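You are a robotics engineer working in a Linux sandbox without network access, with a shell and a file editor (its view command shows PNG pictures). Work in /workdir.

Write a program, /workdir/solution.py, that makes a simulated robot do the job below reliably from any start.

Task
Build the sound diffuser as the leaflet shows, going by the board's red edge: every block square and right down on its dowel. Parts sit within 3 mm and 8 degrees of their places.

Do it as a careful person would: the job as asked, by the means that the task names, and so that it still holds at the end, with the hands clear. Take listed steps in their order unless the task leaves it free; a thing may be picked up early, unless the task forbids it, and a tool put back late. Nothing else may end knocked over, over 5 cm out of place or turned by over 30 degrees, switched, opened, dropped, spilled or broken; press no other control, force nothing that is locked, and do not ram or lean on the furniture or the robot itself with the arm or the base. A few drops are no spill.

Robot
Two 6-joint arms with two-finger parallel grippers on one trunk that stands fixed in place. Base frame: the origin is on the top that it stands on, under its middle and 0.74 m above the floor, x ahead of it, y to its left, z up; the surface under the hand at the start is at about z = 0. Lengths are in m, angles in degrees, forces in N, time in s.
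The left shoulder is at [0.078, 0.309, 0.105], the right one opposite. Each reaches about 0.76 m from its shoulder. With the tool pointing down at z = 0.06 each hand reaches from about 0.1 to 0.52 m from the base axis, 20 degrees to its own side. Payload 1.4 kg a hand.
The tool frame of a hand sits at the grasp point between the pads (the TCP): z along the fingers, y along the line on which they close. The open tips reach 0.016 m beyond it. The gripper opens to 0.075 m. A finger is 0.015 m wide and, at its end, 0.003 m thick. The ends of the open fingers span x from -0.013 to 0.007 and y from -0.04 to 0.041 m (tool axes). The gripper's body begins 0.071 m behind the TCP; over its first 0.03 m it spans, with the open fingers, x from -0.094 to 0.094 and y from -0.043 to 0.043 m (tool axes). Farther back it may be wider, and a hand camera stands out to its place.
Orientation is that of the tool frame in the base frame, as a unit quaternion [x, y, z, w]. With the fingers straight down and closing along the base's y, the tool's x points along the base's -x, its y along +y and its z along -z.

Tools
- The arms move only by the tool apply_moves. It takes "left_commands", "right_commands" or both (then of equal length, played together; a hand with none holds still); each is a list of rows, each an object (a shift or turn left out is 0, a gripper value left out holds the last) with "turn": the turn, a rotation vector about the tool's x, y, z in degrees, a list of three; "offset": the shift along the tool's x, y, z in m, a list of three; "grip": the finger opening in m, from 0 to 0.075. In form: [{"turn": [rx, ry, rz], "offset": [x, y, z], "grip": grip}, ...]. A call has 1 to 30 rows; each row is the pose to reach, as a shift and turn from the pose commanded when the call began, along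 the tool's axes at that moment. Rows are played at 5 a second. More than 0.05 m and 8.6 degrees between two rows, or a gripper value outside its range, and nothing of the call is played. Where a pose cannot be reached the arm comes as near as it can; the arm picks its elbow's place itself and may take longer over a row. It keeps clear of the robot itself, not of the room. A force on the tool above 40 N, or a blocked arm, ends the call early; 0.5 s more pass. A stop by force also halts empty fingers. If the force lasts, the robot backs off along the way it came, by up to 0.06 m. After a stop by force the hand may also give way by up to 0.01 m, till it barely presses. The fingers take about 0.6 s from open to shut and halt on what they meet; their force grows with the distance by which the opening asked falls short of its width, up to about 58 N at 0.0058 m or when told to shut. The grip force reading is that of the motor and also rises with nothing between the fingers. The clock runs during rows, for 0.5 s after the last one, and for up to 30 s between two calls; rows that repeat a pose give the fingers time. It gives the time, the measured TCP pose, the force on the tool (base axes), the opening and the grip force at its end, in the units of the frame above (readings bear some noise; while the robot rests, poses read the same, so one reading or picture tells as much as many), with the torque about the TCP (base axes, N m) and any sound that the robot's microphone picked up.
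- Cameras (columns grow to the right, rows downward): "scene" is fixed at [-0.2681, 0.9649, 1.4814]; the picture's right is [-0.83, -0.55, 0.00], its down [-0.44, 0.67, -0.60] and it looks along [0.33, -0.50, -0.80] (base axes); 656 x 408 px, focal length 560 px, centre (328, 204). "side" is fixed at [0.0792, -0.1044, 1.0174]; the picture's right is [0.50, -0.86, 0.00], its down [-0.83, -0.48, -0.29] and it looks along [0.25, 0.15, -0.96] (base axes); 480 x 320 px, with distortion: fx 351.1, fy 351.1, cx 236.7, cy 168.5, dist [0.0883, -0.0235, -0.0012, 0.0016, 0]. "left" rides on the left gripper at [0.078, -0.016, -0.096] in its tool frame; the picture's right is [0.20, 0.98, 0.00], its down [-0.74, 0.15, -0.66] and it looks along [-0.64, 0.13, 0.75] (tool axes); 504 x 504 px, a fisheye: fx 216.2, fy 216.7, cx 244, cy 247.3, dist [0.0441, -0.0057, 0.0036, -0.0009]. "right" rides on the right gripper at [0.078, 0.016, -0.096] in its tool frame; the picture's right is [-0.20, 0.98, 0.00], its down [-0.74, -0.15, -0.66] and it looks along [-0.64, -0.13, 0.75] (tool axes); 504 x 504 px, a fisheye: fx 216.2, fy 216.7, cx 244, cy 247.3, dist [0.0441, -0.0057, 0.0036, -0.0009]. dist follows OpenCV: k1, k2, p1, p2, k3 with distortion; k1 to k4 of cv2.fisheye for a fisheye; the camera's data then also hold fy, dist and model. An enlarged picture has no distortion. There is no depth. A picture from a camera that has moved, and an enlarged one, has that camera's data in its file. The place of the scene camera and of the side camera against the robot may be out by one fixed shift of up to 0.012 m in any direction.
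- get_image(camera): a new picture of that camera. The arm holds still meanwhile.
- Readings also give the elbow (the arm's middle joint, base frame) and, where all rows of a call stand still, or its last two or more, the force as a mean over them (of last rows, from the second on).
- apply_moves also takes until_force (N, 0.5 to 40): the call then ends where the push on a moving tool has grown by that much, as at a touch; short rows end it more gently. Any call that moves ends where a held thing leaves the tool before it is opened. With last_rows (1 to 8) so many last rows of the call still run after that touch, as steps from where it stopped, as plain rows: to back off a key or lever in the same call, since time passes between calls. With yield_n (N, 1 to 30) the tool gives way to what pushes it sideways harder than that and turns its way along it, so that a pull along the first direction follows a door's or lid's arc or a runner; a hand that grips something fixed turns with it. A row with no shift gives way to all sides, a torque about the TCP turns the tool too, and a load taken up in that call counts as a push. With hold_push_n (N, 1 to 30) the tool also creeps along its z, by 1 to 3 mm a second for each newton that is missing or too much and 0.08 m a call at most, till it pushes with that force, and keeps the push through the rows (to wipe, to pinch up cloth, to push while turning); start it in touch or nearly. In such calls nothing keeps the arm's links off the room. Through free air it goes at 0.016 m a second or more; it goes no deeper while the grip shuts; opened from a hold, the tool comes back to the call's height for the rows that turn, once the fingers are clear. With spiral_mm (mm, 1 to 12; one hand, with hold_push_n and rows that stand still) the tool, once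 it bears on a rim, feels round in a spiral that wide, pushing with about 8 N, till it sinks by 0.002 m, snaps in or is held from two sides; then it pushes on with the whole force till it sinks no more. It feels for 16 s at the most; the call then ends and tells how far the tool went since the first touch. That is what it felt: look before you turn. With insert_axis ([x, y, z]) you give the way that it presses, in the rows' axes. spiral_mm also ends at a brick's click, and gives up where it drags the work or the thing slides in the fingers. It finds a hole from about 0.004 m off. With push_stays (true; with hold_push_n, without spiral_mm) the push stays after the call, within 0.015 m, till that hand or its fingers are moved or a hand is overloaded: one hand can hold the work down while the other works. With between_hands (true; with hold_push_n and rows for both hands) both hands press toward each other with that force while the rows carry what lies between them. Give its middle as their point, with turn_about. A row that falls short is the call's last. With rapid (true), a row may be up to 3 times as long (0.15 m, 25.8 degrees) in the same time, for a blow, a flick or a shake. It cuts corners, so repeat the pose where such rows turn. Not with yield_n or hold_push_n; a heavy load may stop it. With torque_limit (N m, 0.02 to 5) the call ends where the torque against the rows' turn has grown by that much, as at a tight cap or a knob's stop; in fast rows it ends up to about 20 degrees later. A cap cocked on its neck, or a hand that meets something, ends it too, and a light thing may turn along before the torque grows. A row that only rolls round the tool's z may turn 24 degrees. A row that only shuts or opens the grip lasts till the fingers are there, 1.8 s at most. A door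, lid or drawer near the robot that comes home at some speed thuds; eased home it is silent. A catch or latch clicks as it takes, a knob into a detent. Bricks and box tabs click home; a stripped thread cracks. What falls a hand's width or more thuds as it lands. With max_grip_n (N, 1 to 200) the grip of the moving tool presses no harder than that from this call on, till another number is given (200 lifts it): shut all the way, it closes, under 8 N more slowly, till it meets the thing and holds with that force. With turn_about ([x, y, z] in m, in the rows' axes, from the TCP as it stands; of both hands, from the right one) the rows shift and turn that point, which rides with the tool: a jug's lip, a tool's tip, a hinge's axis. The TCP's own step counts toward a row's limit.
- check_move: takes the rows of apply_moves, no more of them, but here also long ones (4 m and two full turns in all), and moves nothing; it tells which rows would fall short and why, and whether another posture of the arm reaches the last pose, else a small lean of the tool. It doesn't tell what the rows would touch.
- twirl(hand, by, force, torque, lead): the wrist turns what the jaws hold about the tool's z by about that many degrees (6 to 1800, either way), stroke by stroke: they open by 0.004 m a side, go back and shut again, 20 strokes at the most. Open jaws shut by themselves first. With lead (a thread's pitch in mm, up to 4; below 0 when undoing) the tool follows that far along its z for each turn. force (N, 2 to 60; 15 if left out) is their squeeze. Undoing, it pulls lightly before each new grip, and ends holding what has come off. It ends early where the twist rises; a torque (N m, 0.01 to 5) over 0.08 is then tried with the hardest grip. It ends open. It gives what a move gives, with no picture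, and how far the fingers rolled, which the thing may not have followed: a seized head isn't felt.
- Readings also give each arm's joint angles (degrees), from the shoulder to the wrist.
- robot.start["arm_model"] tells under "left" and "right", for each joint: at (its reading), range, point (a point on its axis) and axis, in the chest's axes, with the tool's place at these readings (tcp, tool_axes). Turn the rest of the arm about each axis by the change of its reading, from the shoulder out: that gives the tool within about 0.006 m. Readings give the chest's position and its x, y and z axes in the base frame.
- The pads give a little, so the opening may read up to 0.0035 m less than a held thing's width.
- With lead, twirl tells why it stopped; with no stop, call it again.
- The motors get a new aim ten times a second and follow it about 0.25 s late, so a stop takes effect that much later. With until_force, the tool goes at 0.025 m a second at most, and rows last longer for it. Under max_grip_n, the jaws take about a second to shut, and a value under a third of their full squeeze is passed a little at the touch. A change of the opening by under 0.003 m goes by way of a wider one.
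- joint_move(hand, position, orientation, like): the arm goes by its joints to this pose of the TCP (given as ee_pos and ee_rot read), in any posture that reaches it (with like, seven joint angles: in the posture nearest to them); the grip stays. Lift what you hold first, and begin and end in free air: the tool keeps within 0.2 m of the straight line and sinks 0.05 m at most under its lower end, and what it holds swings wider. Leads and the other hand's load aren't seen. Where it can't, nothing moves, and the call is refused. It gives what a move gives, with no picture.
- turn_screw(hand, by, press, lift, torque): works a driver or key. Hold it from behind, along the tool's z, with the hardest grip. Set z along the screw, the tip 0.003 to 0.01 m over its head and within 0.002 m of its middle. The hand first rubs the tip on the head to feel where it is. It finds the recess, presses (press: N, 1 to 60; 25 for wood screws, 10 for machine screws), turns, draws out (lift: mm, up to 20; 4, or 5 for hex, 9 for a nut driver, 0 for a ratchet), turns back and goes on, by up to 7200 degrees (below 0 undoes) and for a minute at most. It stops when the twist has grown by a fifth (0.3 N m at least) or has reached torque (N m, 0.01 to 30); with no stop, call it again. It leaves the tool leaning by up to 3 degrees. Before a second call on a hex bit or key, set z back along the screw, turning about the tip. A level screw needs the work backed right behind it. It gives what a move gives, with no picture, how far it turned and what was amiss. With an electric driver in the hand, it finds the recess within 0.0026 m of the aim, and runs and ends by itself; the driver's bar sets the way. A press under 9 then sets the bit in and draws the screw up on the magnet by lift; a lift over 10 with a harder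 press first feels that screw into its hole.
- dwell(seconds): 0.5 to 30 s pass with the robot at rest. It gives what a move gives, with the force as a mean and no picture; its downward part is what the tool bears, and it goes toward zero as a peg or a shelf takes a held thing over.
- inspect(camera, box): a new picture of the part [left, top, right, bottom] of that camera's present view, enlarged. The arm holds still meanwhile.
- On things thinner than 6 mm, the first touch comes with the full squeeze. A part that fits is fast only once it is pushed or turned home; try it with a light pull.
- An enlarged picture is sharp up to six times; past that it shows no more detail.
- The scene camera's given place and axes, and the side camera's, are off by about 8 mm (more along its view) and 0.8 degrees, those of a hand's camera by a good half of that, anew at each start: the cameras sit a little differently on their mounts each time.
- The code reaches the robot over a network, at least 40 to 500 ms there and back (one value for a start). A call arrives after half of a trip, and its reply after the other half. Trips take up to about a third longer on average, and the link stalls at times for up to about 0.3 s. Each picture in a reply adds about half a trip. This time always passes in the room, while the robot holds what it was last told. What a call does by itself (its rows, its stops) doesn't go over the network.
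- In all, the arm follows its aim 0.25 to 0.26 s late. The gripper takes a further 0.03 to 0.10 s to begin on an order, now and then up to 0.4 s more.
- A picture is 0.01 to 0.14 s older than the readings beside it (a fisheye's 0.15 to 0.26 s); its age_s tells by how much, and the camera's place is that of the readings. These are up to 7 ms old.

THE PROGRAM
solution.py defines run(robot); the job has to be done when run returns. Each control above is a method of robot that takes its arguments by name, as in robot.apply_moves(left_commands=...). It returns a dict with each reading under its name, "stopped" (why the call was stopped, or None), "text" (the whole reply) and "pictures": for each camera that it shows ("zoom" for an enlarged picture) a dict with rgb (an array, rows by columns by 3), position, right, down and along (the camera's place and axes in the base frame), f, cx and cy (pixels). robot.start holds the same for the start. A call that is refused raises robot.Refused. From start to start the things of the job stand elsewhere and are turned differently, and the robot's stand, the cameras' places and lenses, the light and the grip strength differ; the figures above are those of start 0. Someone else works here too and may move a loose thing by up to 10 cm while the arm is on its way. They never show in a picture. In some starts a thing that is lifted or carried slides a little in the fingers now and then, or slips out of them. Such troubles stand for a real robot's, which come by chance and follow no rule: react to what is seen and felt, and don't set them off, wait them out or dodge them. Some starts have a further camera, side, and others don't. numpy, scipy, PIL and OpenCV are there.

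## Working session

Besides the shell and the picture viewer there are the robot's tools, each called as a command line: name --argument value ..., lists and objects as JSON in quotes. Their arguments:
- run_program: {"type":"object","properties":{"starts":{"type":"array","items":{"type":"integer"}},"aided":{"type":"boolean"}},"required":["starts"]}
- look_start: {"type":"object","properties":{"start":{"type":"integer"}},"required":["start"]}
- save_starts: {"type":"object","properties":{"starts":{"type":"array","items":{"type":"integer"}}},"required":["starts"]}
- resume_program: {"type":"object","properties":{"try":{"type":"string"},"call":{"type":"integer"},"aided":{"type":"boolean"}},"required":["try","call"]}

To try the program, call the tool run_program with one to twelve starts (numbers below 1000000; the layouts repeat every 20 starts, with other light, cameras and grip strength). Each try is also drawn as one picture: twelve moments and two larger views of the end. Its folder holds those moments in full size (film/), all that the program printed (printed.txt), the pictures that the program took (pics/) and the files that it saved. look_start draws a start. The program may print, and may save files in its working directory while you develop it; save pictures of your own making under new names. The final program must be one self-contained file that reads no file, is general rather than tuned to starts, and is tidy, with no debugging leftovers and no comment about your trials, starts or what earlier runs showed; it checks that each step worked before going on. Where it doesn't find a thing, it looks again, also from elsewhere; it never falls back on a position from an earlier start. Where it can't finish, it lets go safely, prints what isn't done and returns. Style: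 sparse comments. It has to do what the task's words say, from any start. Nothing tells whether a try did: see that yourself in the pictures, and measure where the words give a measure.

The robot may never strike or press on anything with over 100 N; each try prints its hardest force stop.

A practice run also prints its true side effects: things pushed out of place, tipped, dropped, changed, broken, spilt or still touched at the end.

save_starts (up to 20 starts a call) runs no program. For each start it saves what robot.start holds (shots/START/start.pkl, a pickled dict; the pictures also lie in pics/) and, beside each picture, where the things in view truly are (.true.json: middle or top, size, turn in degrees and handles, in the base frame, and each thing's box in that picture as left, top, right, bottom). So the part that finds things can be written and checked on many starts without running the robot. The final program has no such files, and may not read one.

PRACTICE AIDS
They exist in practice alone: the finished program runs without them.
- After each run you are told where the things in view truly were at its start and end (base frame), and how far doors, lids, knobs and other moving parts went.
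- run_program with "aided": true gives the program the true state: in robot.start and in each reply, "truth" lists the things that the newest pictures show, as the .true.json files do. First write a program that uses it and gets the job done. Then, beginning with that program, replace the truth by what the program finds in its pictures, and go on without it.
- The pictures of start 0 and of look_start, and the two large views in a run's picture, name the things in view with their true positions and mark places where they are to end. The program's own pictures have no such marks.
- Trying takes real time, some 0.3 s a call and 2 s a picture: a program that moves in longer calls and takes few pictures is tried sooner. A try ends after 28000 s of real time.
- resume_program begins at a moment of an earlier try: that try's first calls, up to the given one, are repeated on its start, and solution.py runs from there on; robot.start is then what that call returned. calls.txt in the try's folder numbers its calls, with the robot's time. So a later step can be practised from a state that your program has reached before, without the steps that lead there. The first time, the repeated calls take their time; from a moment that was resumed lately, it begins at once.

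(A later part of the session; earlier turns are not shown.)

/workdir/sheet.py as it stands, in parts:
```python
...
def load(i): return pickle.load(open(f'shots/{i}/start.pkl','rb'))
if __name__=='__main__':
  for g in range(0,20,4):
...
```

View /workdir/v/scene0.png

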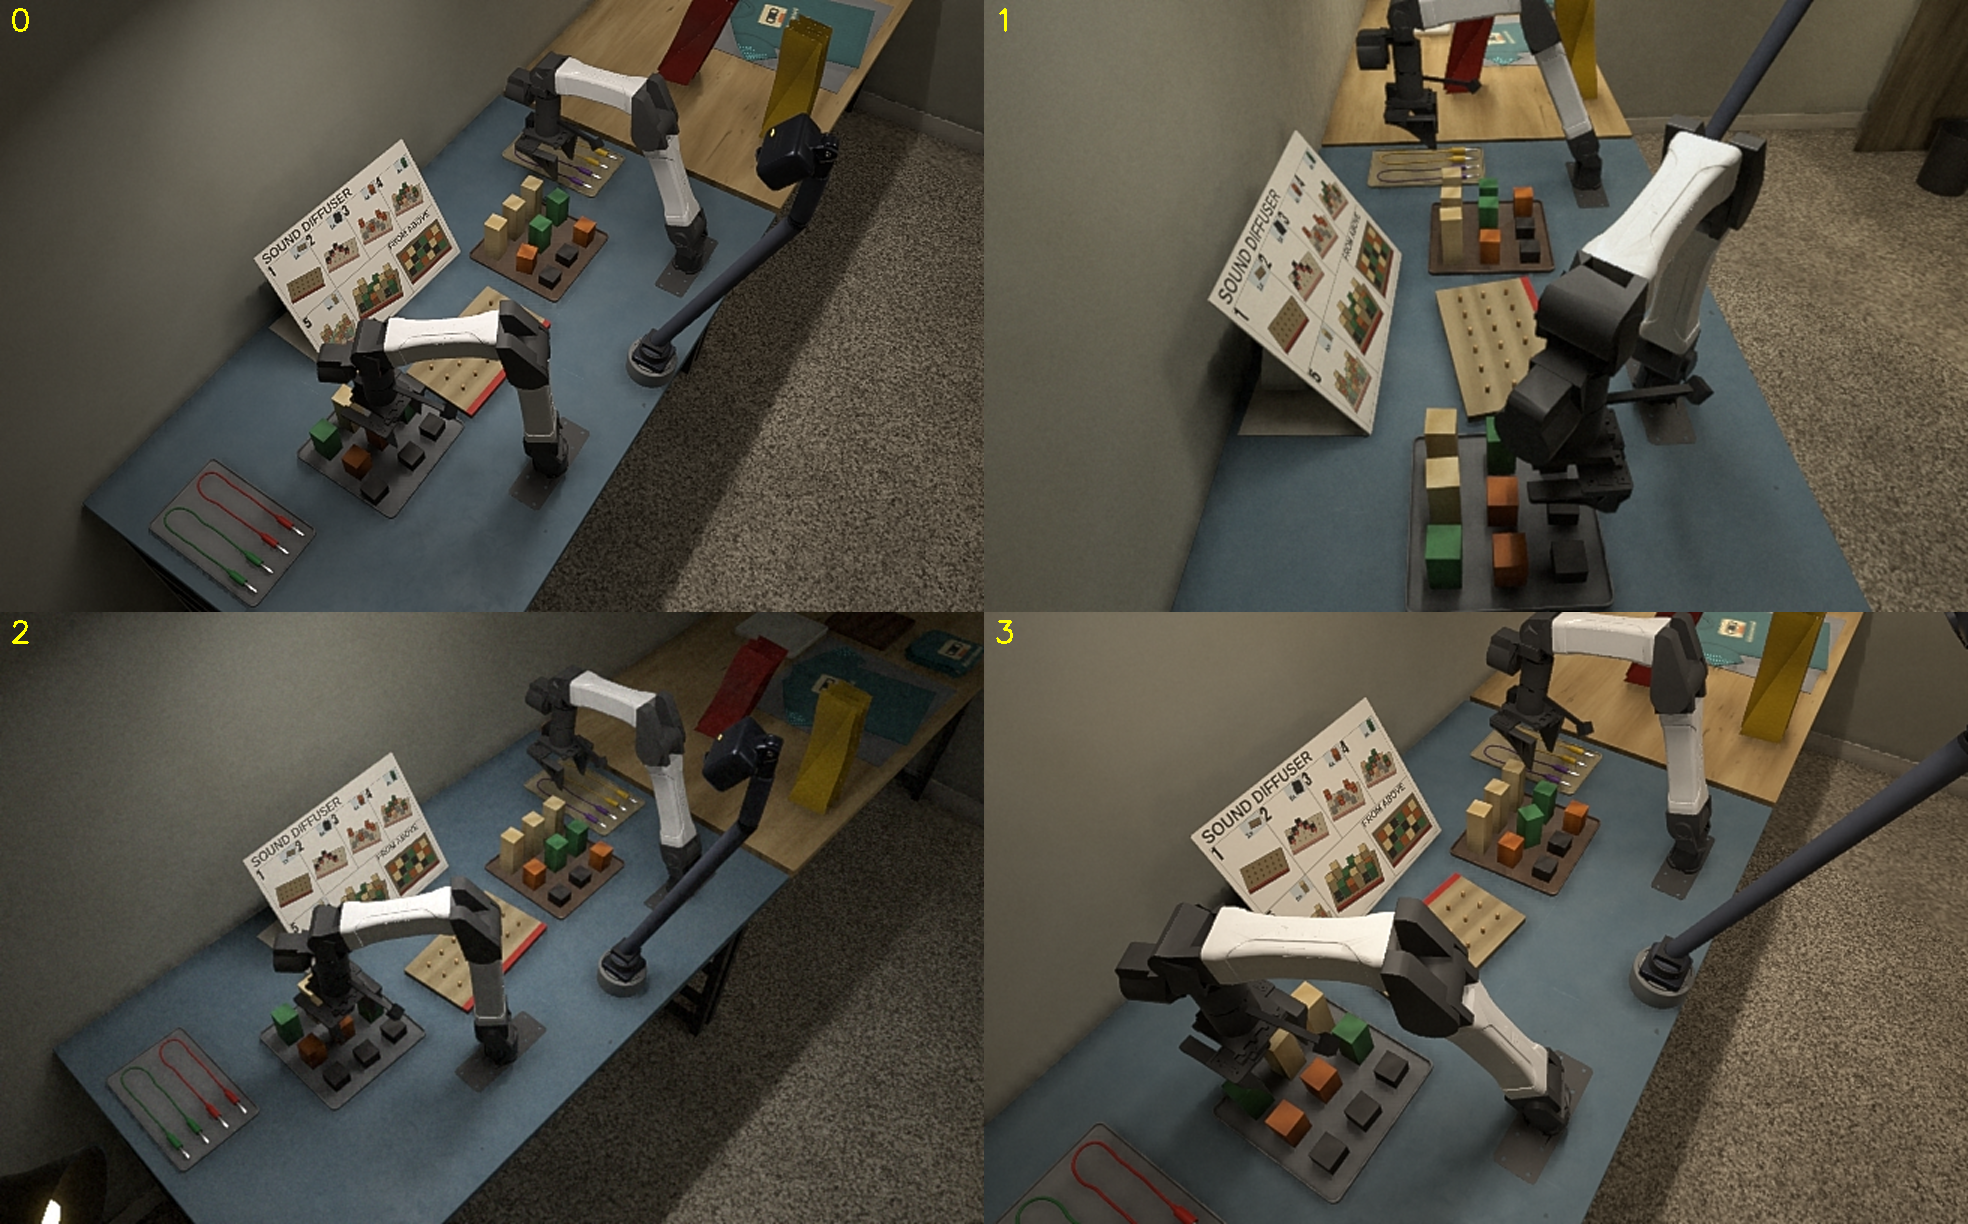

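View /workdir/v/scene4.png

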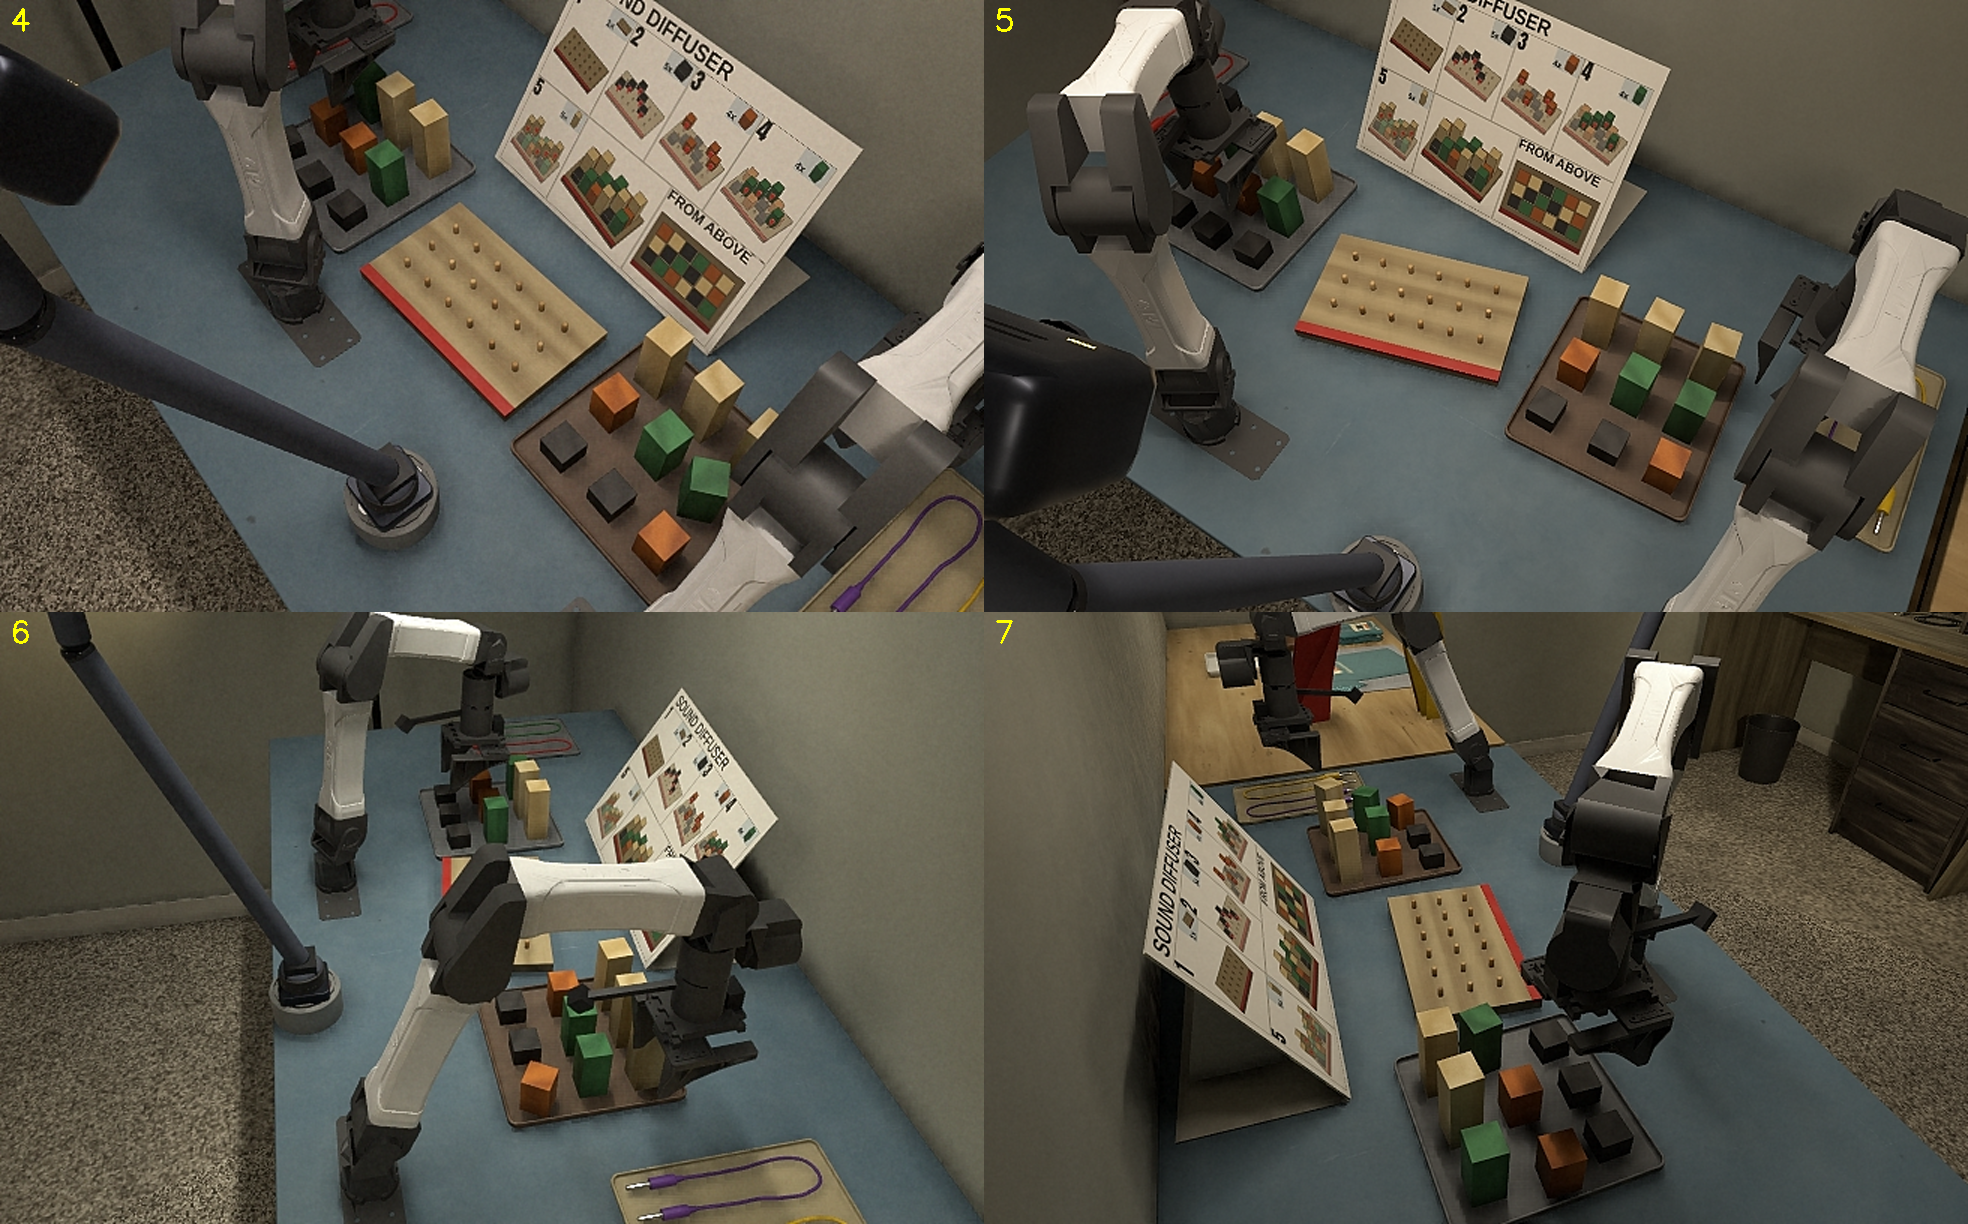

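View /workdir/v/scene8.png

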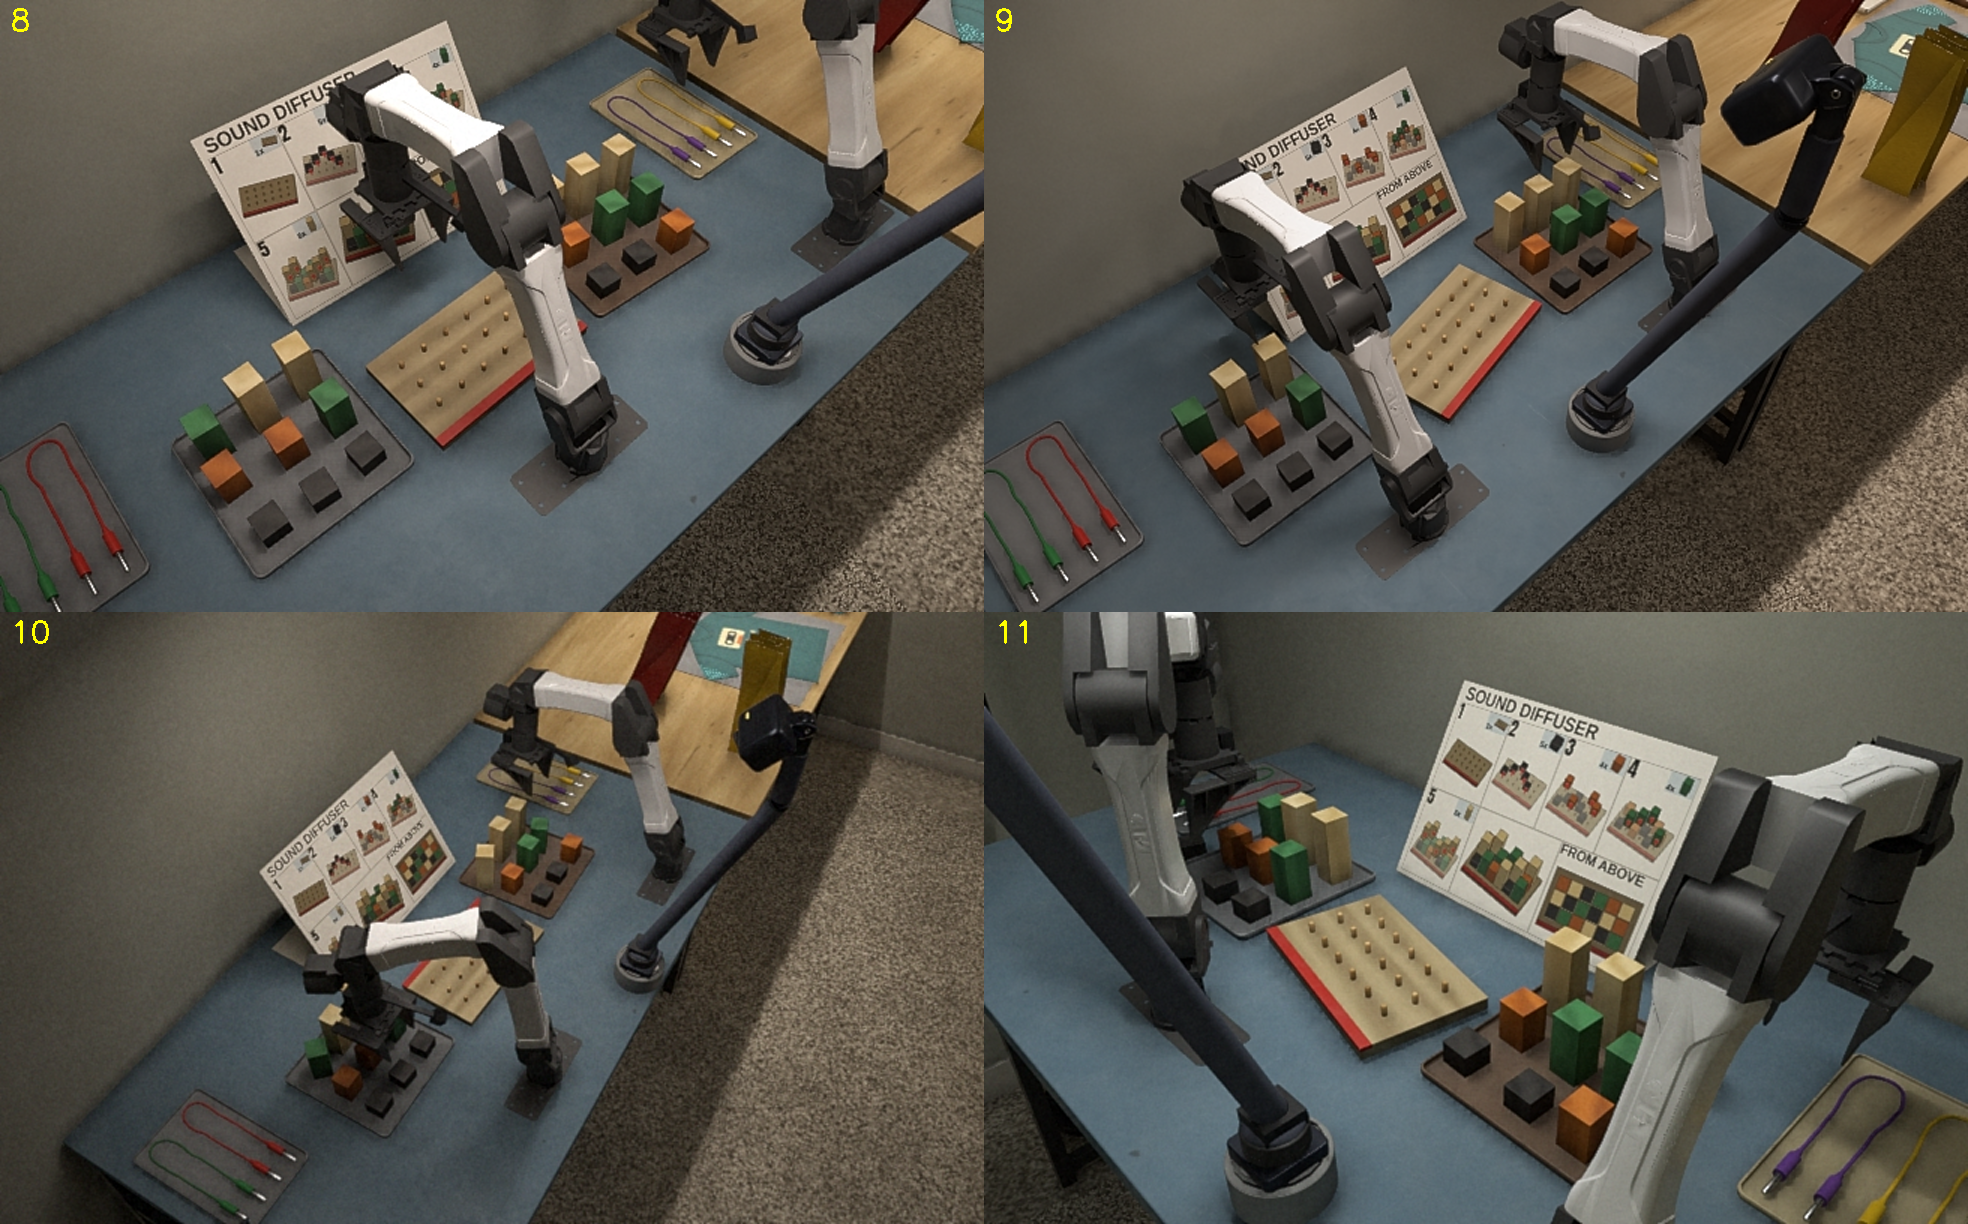

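View /workdir/v/scene12.png

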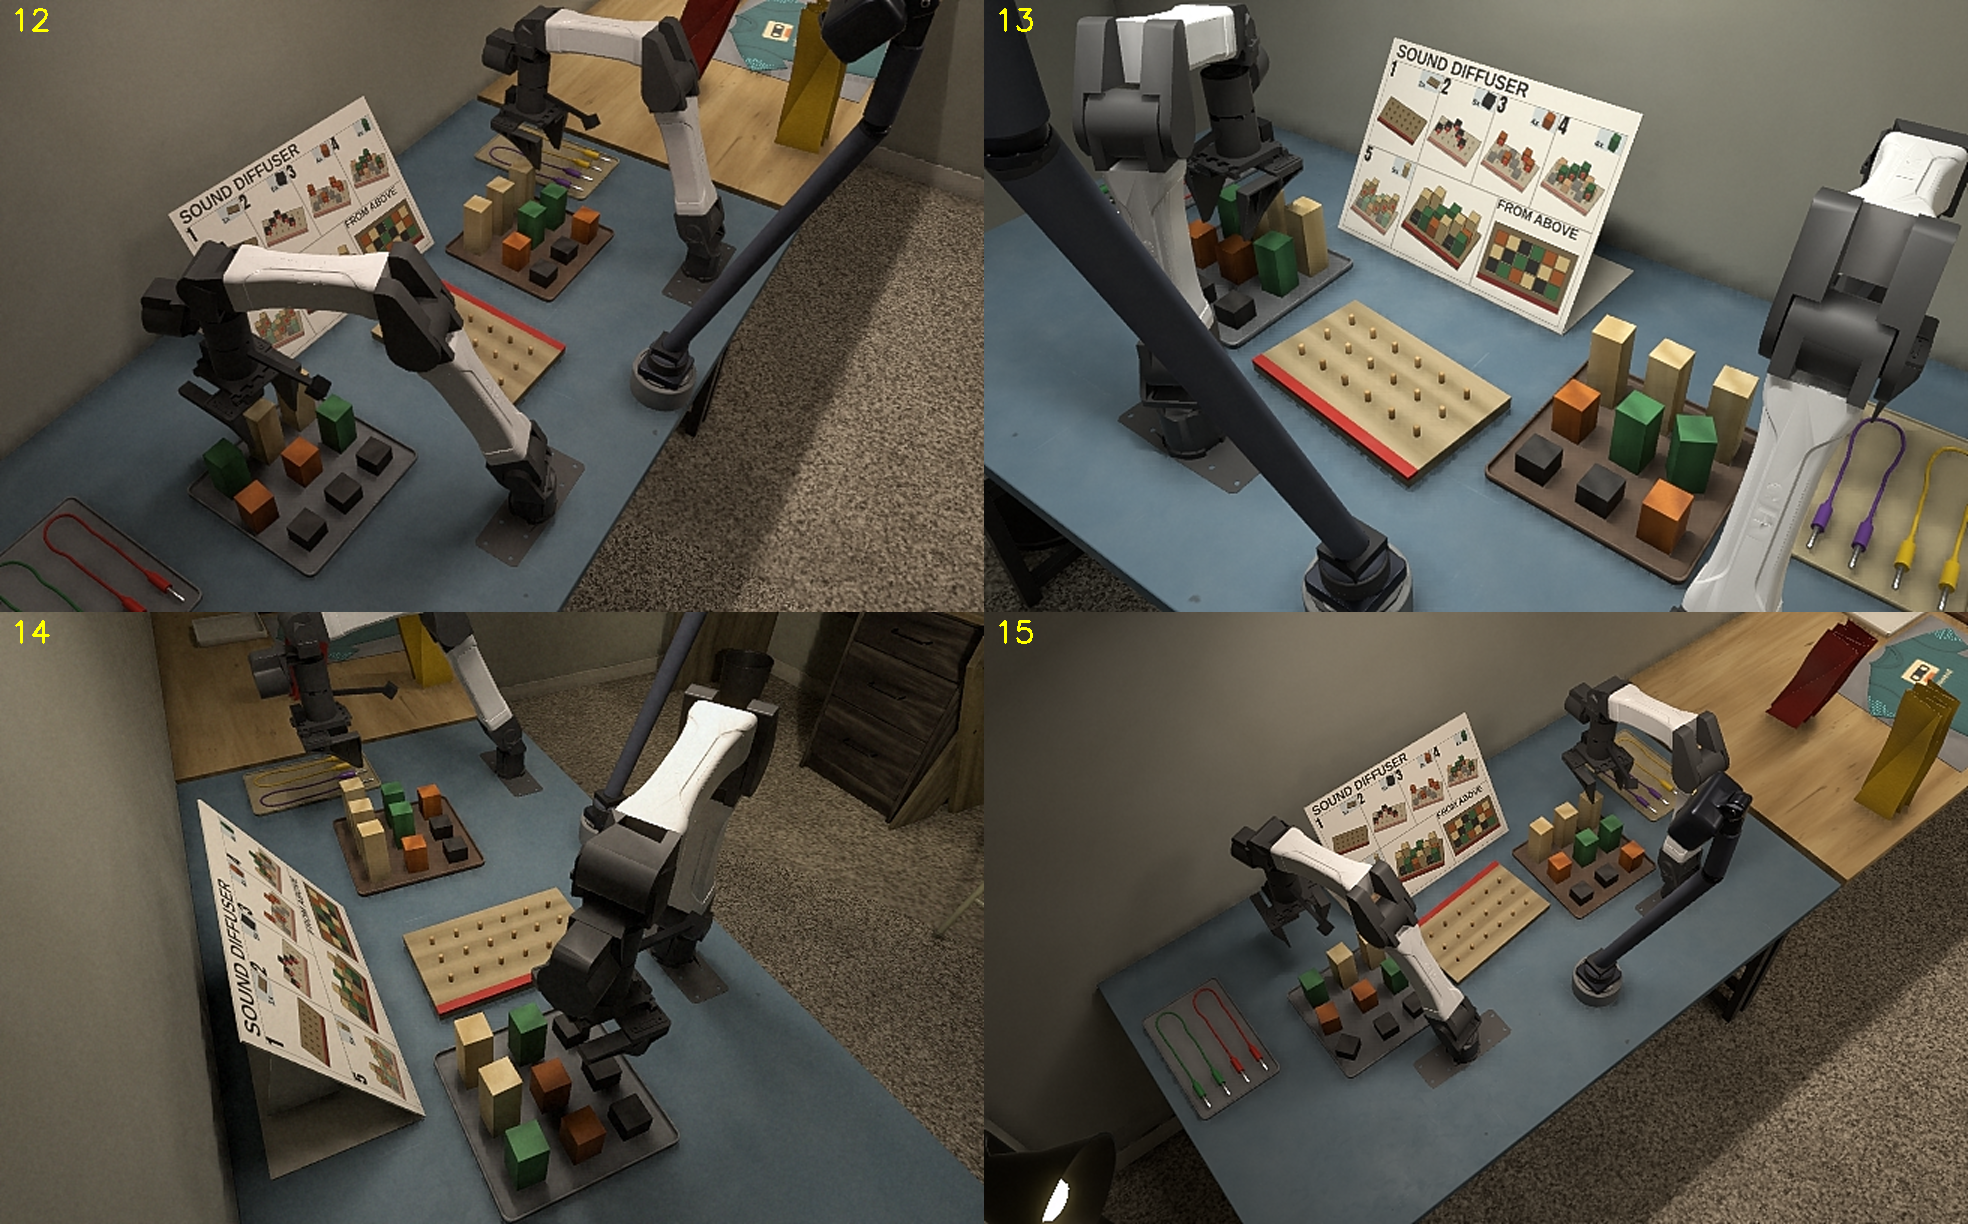

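View /workdir/v/scene16.png

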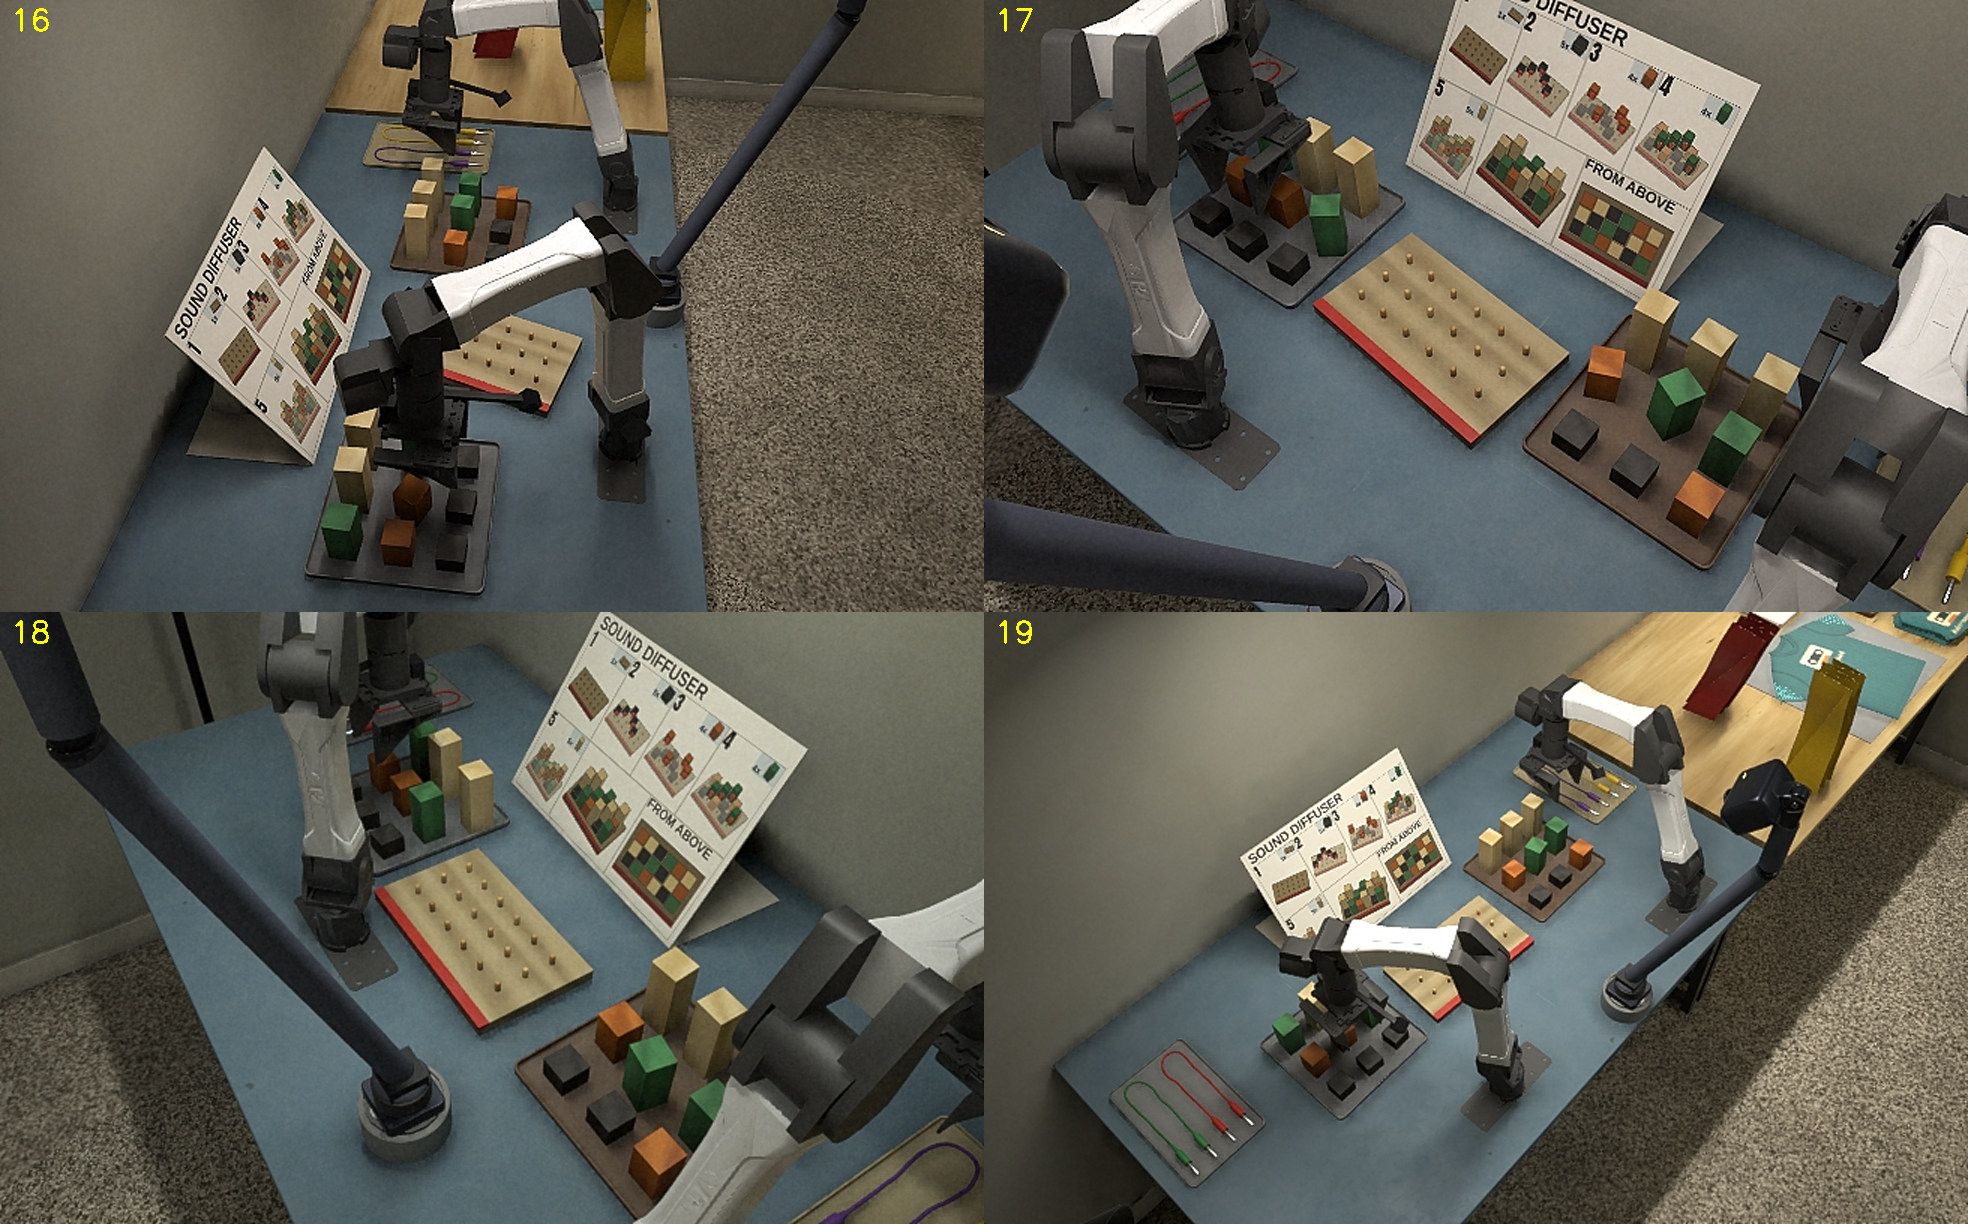

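```bash
cd /workdir; cat > solution.py <<'E'
import numpy as np, time, os, sys
def brief(r):
    print({k:v for k,v in r.items() if k not in('pictures','truth','arm_model')})
    for c,p in r.get('pictures',{}).items(): print('  PIC',c,{a:(b.shape if a=='rgb' else b) for a,b in p.items()})
def run(robot):
    print(os.getcwd(), [a for a in dir(robot) if not a.startswith('_')])
    print(robot.start.get('truth'))
    t=time.time()
    r=robot.inspect(camera='scene',box=[230,20,450,230]); brief(r); print(time.time()-t)
    r=robot.inspect(camera='scene',box=[170,195,360,330]); brief(r); print(time.time()-t)
    r=robot.inspect(camera='scene',box=[270,40,380,140]); print(time.time()-t)
    r=robot.inspect(camera='left',box=[100,50,400,350]); brief(r); print(time.time()-t)
    r=robot.inspect(camera='left',box=[0,0,504,504]); brief(r); print(time.time()-t)
    r=robot.apply_moves(left_commands=[{'offset':[0,0,-0.03]}]); brief(r); print(time.time()-t)
    r=robot.check_move(left_commands=[{'offset':[0,0,-0.1]}]); brief(r); print(time.time()-t)
    r=robot.get_image(camera='left'); brief(r); print(time.time()-t)
    print(r.get('truth'))
E
```

```text
(no output)
```

run_program --starts '[13]' --aided true

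```text
start 13: the program ran to its end; ended at 2 s after 8 calls; force stops 0; side effects: none; picture: runs/002_start13/film.png
truly, at the start (base frame, m): diffuser board middle [0.243, 0.178, 0.018], turned -98.0 degrees; short diffuser block middle [0.237, 0.567, 0.019], turned -90.0 degrees; short diffuser block middle [0.242, -0.05, 0.019], turned -93.0 degrees; short diffuser block middle [0.234, 0.495, 0.019], turned -94.0 degrees; short diffuser block middle [0.242, -0.125, 0.019], turned -94.0 degrees; short diffuser block middle [0.238, 0.422, 0.019], turned -87.0 degrees; medium diffuser block middle [0.239, -0.198, 0.032], turned -92.0 degrees; medium diffuser block middle [0.307, 0.567, 0.032], turned -90.0 degrees; medium diffuser block middle [0.318, -0.052, 0.032], turned -95.0 degrees; medium diffuser block middle [0.31, 0.494, 0.032], turned -92.0 degrees; long diffuser block middle [0.316, -0.127, 0.044], turned -96.0 degrees; long diffuser block middle [0.323, 0.425, 0.044], turned -86.0 degrees; long diffuser block middle [0.32, -0.189, 0.044], turned 120.0 degrees; long diffuser block middle [0.381, 0.567, 0.044], turned -93.0 degrees; tall diffuser block middle [0.389, -0.056, 0.057], turned -89.0 degrees; tall diffuser block middle [0.381, 0.496, 0.057], turned -88.0 degrees
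truly, at the end (base frame, m): diffuser board middle [0.243, 0.178, 0.018], turned -98.0 degrees; short diffuser block middle [0.237, 0.567, 0.019], turned -90.0 degrees; short diffuser block middle [0.242, -0.05, 0.019], turned -93.0 degrees; short diffuser block middle [0.234, 0.495, 0.019], turned -94.0 degrees; short diffuser block middle [0.242, -0.125, 0.019], turned -94.0 degrees; short diffuser block middle [0.238, 0.422, 0.019], turned -87.0 degrees; medium diffuser block middle [0.239, -0.198, 0.032], turned -92.0 degrees; medium diffuser block middle [0.307, 0.567, 0.032], turned -90.0 degrees; medium diffuser block middle [0.318, -0.052, 0.032], turned -95.0 degrees; medium diffuser block middle [0.31, 0.494, 0.032], turned -92.0 degrees; long diffuser block middle [0.316, -0.127, 0.044], turned -96.0 degrees; long diffuser block middle [0.323, 0.425, 0.044], turned -86.0 degrees; long diffuser block middle [0.32, -0.189, 0.044], turned 120.0 degrees; long diffuser block middle [0.381, 0.567, 0.044], turned -93.0 degrees; tall diffuser block middle [0.389, -0.056, 0.057], turned -89.0 degrees; tall diffuser block middle [0.381, 0.496, 0.057], turned -88.0 degrees
 'fisheye', 'age_s': 0.195, 'rgb': (504, 504, 3)}
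7.123078346252441
[{'name': 'diffuser board', 'centre': [0.243, 0.178, 0.018], 'size': [0.28, 0.17, 0.035], 'yaw': -98.0, 'tilt': 0, 'foot_top_z': [0.0, 0.035]}, {'name': 'short diffuser block', 'centre': [0.237, 0.567, 0.019], 'size': [0.038, 0.038, 0.03], 'yaw': -90.0, 'tilt': 0, 'foot_top_z': [0.004, 0.034]}, {'name': 'short diffuser block', 'centre': [0.242, -0.05, 0.019], 'size': [0.038, 0.038, 0.03], 'yaw': -93.0, 'tilt': 0, 'foot_top_z': [0.004, 0.034]}, {'name': 'short diffuser block', 'centre': [0.234, 0.495, 0.019], 'size': [0.038, 0.038, 0.03], 'yaw': -94.0, 'tilt': 0, 'foot_top_z': [0.004, 0.034]}, {'name': 'short diffuser block', 'centre': [0.242, -0.125, 0.019], 'size': [0.038, 0.038, 0.03], 'yaw': -94.0, 'tilt': 0, 'foot_top_z': [0.004, 0.034]}, {'name': 'short diffuser block', 'centre': [0.238, 0.422, 0.019], 'size': [0.038, 0.038, 0.03], 'yaw': -87.0, 'tilt': 0, 'foot_top_z': [0.004, 0.034]}, {'name': 'medium diffuser block', 'centre': [0.239, -0.198, 0.032], 'size': [0.038, 0.038, 0.055], 'yaw': -92.0, 'tilt': 0, 'foot_top_z': [0.004, 0.059]}, {'name': 'medium diffuser block', 'centre': [0.307, 0.567, 0.032], 'size': [0.038, 0.038, 0.055], 'yaw': -90.0, 'tilt': 0, 'foot_top_z': [0.004, 0.059]}, {'name': 'medium diffuser block', 'centre': [0.318, -0.052, 0.032], 'size': [0.038, 0.038, 0.055], 'yaw': -95.0, 'tilt': 0, 'foot_top_z': [0.004, 0.059]}, {'name': 'medium diffuser block', 'centre': [0.31, 0.494, 0.032], 'size': [0.038, 0.038, 0.055], 'yaw': -92.0, 'tilt': 0, 'foot_top_z': [0.004, 0.059]}, {'name': 'long diffuser block', 'centre': [0.316, -0.127, 0.044], 'size': [0.038, 0.038, 0.08], 'yaw': -96.0, 'tilt': 0, 'foot_top_z': [0.004, 0.084]}, {'name': 'long diffuser block', 'centre': [0.323, 0.425, 0.044], 'size': [0.038, 0.038, 0.08], 'yaw': -86.0,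 'tilt': 0, 'foot_top_z': [0.004, 0.084]}, {'name': 'long diffuser block', 'centre': [0.32, -0.189, 0.044], 'size': [0.038, 0.038, 0.08], 'yaw': 120.0, 'tilt': 0, 'foot_top_z': [0.004, 0.084]}, {'name': 'long diffuser block', 'centre': [0.381, 0.567, 0.044], 'size': [0.038, 0.038, 0.08], 'yaw': -93.0, 'tilt': 0, 'foot_top_z': [0.004, 0.084]}, {'name': 'tall diffuser block', 'centre': [0.389, -0.056, 0.057], 'size': [0.038, 0.038, 0.105], 'yaw': -89.0, 'tilt': 0, 'foot_top_z': [0.004, 0.109]}, {'name': 'tall diffuser block', 'centre': [0.381, 0.496, 0.057], 'size': [0.038, 0.038, 0.105], 'yaw': -88.0, 'tilt': 0, 'foot_top_z': [0.004, 0.109]}]
```

```bash
cd /workdir; ls runs runs/002_start13 runs/002_start13/pics; grep -v "^\[{'name" runs/002_start13/printed.txt | cut -c1-1500; cat runs/002_start13/calls.txt
```

```text
runs:
002_start13

runs/002_start13:
calls.txt
film
film.png
pics
printed.txt
solution.py

runs/002_start13/pics:
000_left.json
000_left.png
000_right.json
000_right.png
000_scene.json
000_scene.png
000_side.json
000_side.png
001_zoom.json
001_zoom.png
002_zoom.json
002_zoom.png
003_zoom.json
003_zoom.png
004_zoom.json
004_zoom.png
005_zoom.json
005_zoom.png
008_left.json
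008_left.png
/workdir/runs/002_start13 ['Refused', 'start']
{'stopped': None, 'text': '1.94 times; it has an f, cx and cy of its own', '1.94 times; it has an f, cx and cy of its own': ''}
  PIC zoom {'position': array([-0.3177, -0.3468,  0.7062]), 'right': array([ 0.5713, -0.8208,  0.    ]), 'down': array([-0.5064, -0.3525, -0.787 ]), 'along': array([ 0.6459,  0.4496, -0.617 ]), 'f': 1088.9, 'cx': 304.7, 'cy': 357.5, 'age_s': 0.035, 'rgb': (408, 656, 3)}
1.0426092147827148
{'stopped': None, 'text': '3.02 times; it has an f, cx and cy of its own', '3.02 times; it has an f, cx and cy of its own': ''}
  PIC zoom {'position': array([-0.3177, -0.3468,  0.7062]), 'right': array([ 0.5713, -0.8208,  0.    ]), 'down': array([-0.5064, -0.3525, -0.787 ]), 'along': array([ 0.6459,  0.4496, -0.617 ]), 'f': 1693.9, 'cx': 518.4, 'cy': 27.2, 'age_s': 0.046, 'rgb': (408, 656, 3)}
2.009500503540039
2.674450159072876
{'stopped': None, 'text': '1.00 times; it has an f, cx and cy of its own', '1.00 times; it has an f, cx and cy of its own': ''}
  PIC zoom {'position': array([0.1982, 0.4399, 0.2261]), 'right': array([-0.2075,  0.9782,  0.0061]), 'down': array([0.74  , 0.1529, 0.655 ]), 'along': array([ 0.6399,  0.1405, -0.7556]), 'f': 215.7, 'cx': 236.5, 'cy': 354.6, 'age_s': 0.184, 'rgb': (504, 504, 3)}
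3.7127132415771484
{'stopped': None, 'text': '0.54 times; it has an f, cx and cy of its own', '0.54 times; it has an f, cx and cy of its own': ''}
  PIC zoom {'position': array([0.1982, 0.4399, 0.2261]), 'right': array([-0.2075,  0.9782,  0.0061]), 'down': array([0.74  , 0.1529, 0.655 ]), 'along': array([ 0.6399,  0.1405, -0.7556]), 'f': 117.5, 'cx': 251.8, 'cy': 251.8, 'age_s': 0.192, 'rgb': (504, 504, 3)}
4.636105298995972
{'stopped': None, 'text': "t: 2.0\nleft_ee_pos: [0.2763, 0.4563, 0.1579]\nleft_ee_rot: [-0.002, 1.0, 0.003, -0.001]\nleft_force: [-2.9, -1.4, -2.3]\nleft_torque: [-0.01, -0.05, 0.0]\nleft_gripper_width: 0.0749\nleft_finger_force: 0.0\nleft_joint angles: [-30.8, 7.2, 0.0, 89.5, 83.2, 90.4, -30.7]\nleft_elbow: [0.106, 0.327, 0.3671]\nright_ee_pos: [0.3992, -0.2983, 0.1306]\nright_ee_rot: [0.002, 1.0, 0.001, 0.003]\nright_force: [0.3, 0.6, 0.3]\nright_torque: [0.04, 0.0, -0.01]\nright_gripper_width: 0.0749\nright_finger_force: 0.2\nright_joint angles: [0.2, 24.9, 0.0, 72.7, 82.0, 89.9, 0.4]\nright_elbow: [0.1911, -0.3, 0.344]\nleft joints allow a turn about the tool's z of: [90.0, -160.0]\nchest position: [-0.0, -0.0001, 0.1051]\nchest axes: [[1.0, 0.0, 0.0], [0.0, 1.0, 0.0], [0.0, 0.0, 1.0]]", 't': 2.0, 'left_ee_pos': [0.2763, 0.4563, 0.1579], 'left_ee_rot': [-0.002, 1.0, 0.003, -0.001], 'left_force': [-2.9, -1.4, -2.3], 'left_torque': [-0.01, -0.05, 0.0], 'left_gripper_width': 0.0749, 'left_finger_force': 0.0, 'left_joint angles': [-30.8, 7.2, 0.0, 89.5, 83.2, 90.4, -30.7], 'left_elbow': [0.106, 0.327, 0.3671], 'right_ee_pos': [0.3992, -0.2983, 0.1306], 'right_ee_rot': [0.002, 1.0, 0.001, 0.003], 'right_force': [0.3, 0.6, 0.3], 'right_torque': [0.04, 0.0, -0.01], 'right_gripper_width': 0.0749, 'right_finger_force': 0.2, 'right_joint angles': [0.2, 24.9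, 0.0, 72.7, 82.0, 89.9, 0.4], 'right_elbow': [0.1911, -0.3, 0.344], "left joints allow a turn about the tool's z of": [90.0, -
5.5237812995910645
{'stopped': None, 'text': 'left hand would fall short: row 1 (row 1: joint 4 at its end (1 is at the shoulder); short by 0.082 m and 0.0 degrees; no clear posture reaches the last pose from here; it does with the tool turned by [21.0, -21.0, 0.0] degrees about the base axes)', 'left hand would fall short': 'row 1 (row 1: joint 4 at its end (1 is at the shoulder); short by 0.082 m and 0.0 degrees; no clear posture reaches the last pose from here; it does with the tool turned by [21.0, -21.0, 0.0] degrees about the base axes)'}
5.885437726974487
{'stopped': None, 'text': 'taken', 'taken': ''}
  PIC left {'position': array([0.1985, 0.4395, 0.2547]), 'right': array([-0.2066,  0.9784,  0.0072]), 'down': array([0.7382, 0.1511, 0.6574]), 'along': array([ 0.6421,  0.1412, -0.7535]), 'f': 216.2, 'cx': 244.0, 'cy': 247.3, 'fy': 216.7, 'dist': array([ 0.0441, -0.0057,  0.0036, -0.0009]), 'model': 'fisheye', 'age_s': 0.195, 'rgb': (504, 504, 3)}
7.123078346252441
1 0.1 s inspect
2 0.3 s inspect
3 0.6 s inspect
4 0.8 s inspect
5 1.0 s inspect
6 2.0 s apply_moves
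7 2.2 s check_move
8 2.3 s get_image
```

```bash
cd /workdir; cat > mont.py <<'E'
import sys,cv2,numpy as np
def mont(files,out,cols=2,scale=1.0):
    ims=[cv2.imread(f) if isinstance(f,str) else f for f in files]
    ims=[cv2.resize(i,None,fx=scale,fy=scale,interpolation=cv2.INTER_AREA if scale<1 else cv2.INTER_CUBIC) for i in ims]
    H=max(i.shape[0] for i in ims);W=max(i.shape[1] for i in ims)
    rows=(len(ims)+cols-1)//cols
    o=np.zeros((rows*H,cols*W,3),np.uint8)
    for k,i in enumerate(ims):
        r,c=divmod(k,cols); o[r*H:r*H+i.shape[0],c*W:c*W+i.shape[1]]=i
        if isinstance(files[k],str): cv2.putText(o,files[k].split('/')[-1][:-4],(c*W+3,r*H+12),0,0.4,(0,255,255),1)
    cv2.imwrite(out,o)
if __name__=='__main__':
    mont(sys.argv[3:],'/workdir/v/m.png',int(sys.argv[1]),float(sys.argv[2]))
E
P=runs/002_start13/pics; python3 mont.py 2 1 $P/001_zoom.png $P/002_zoom.png $P/003_zoom.png $P/004_zoom.png
```

```text
(no output)
```

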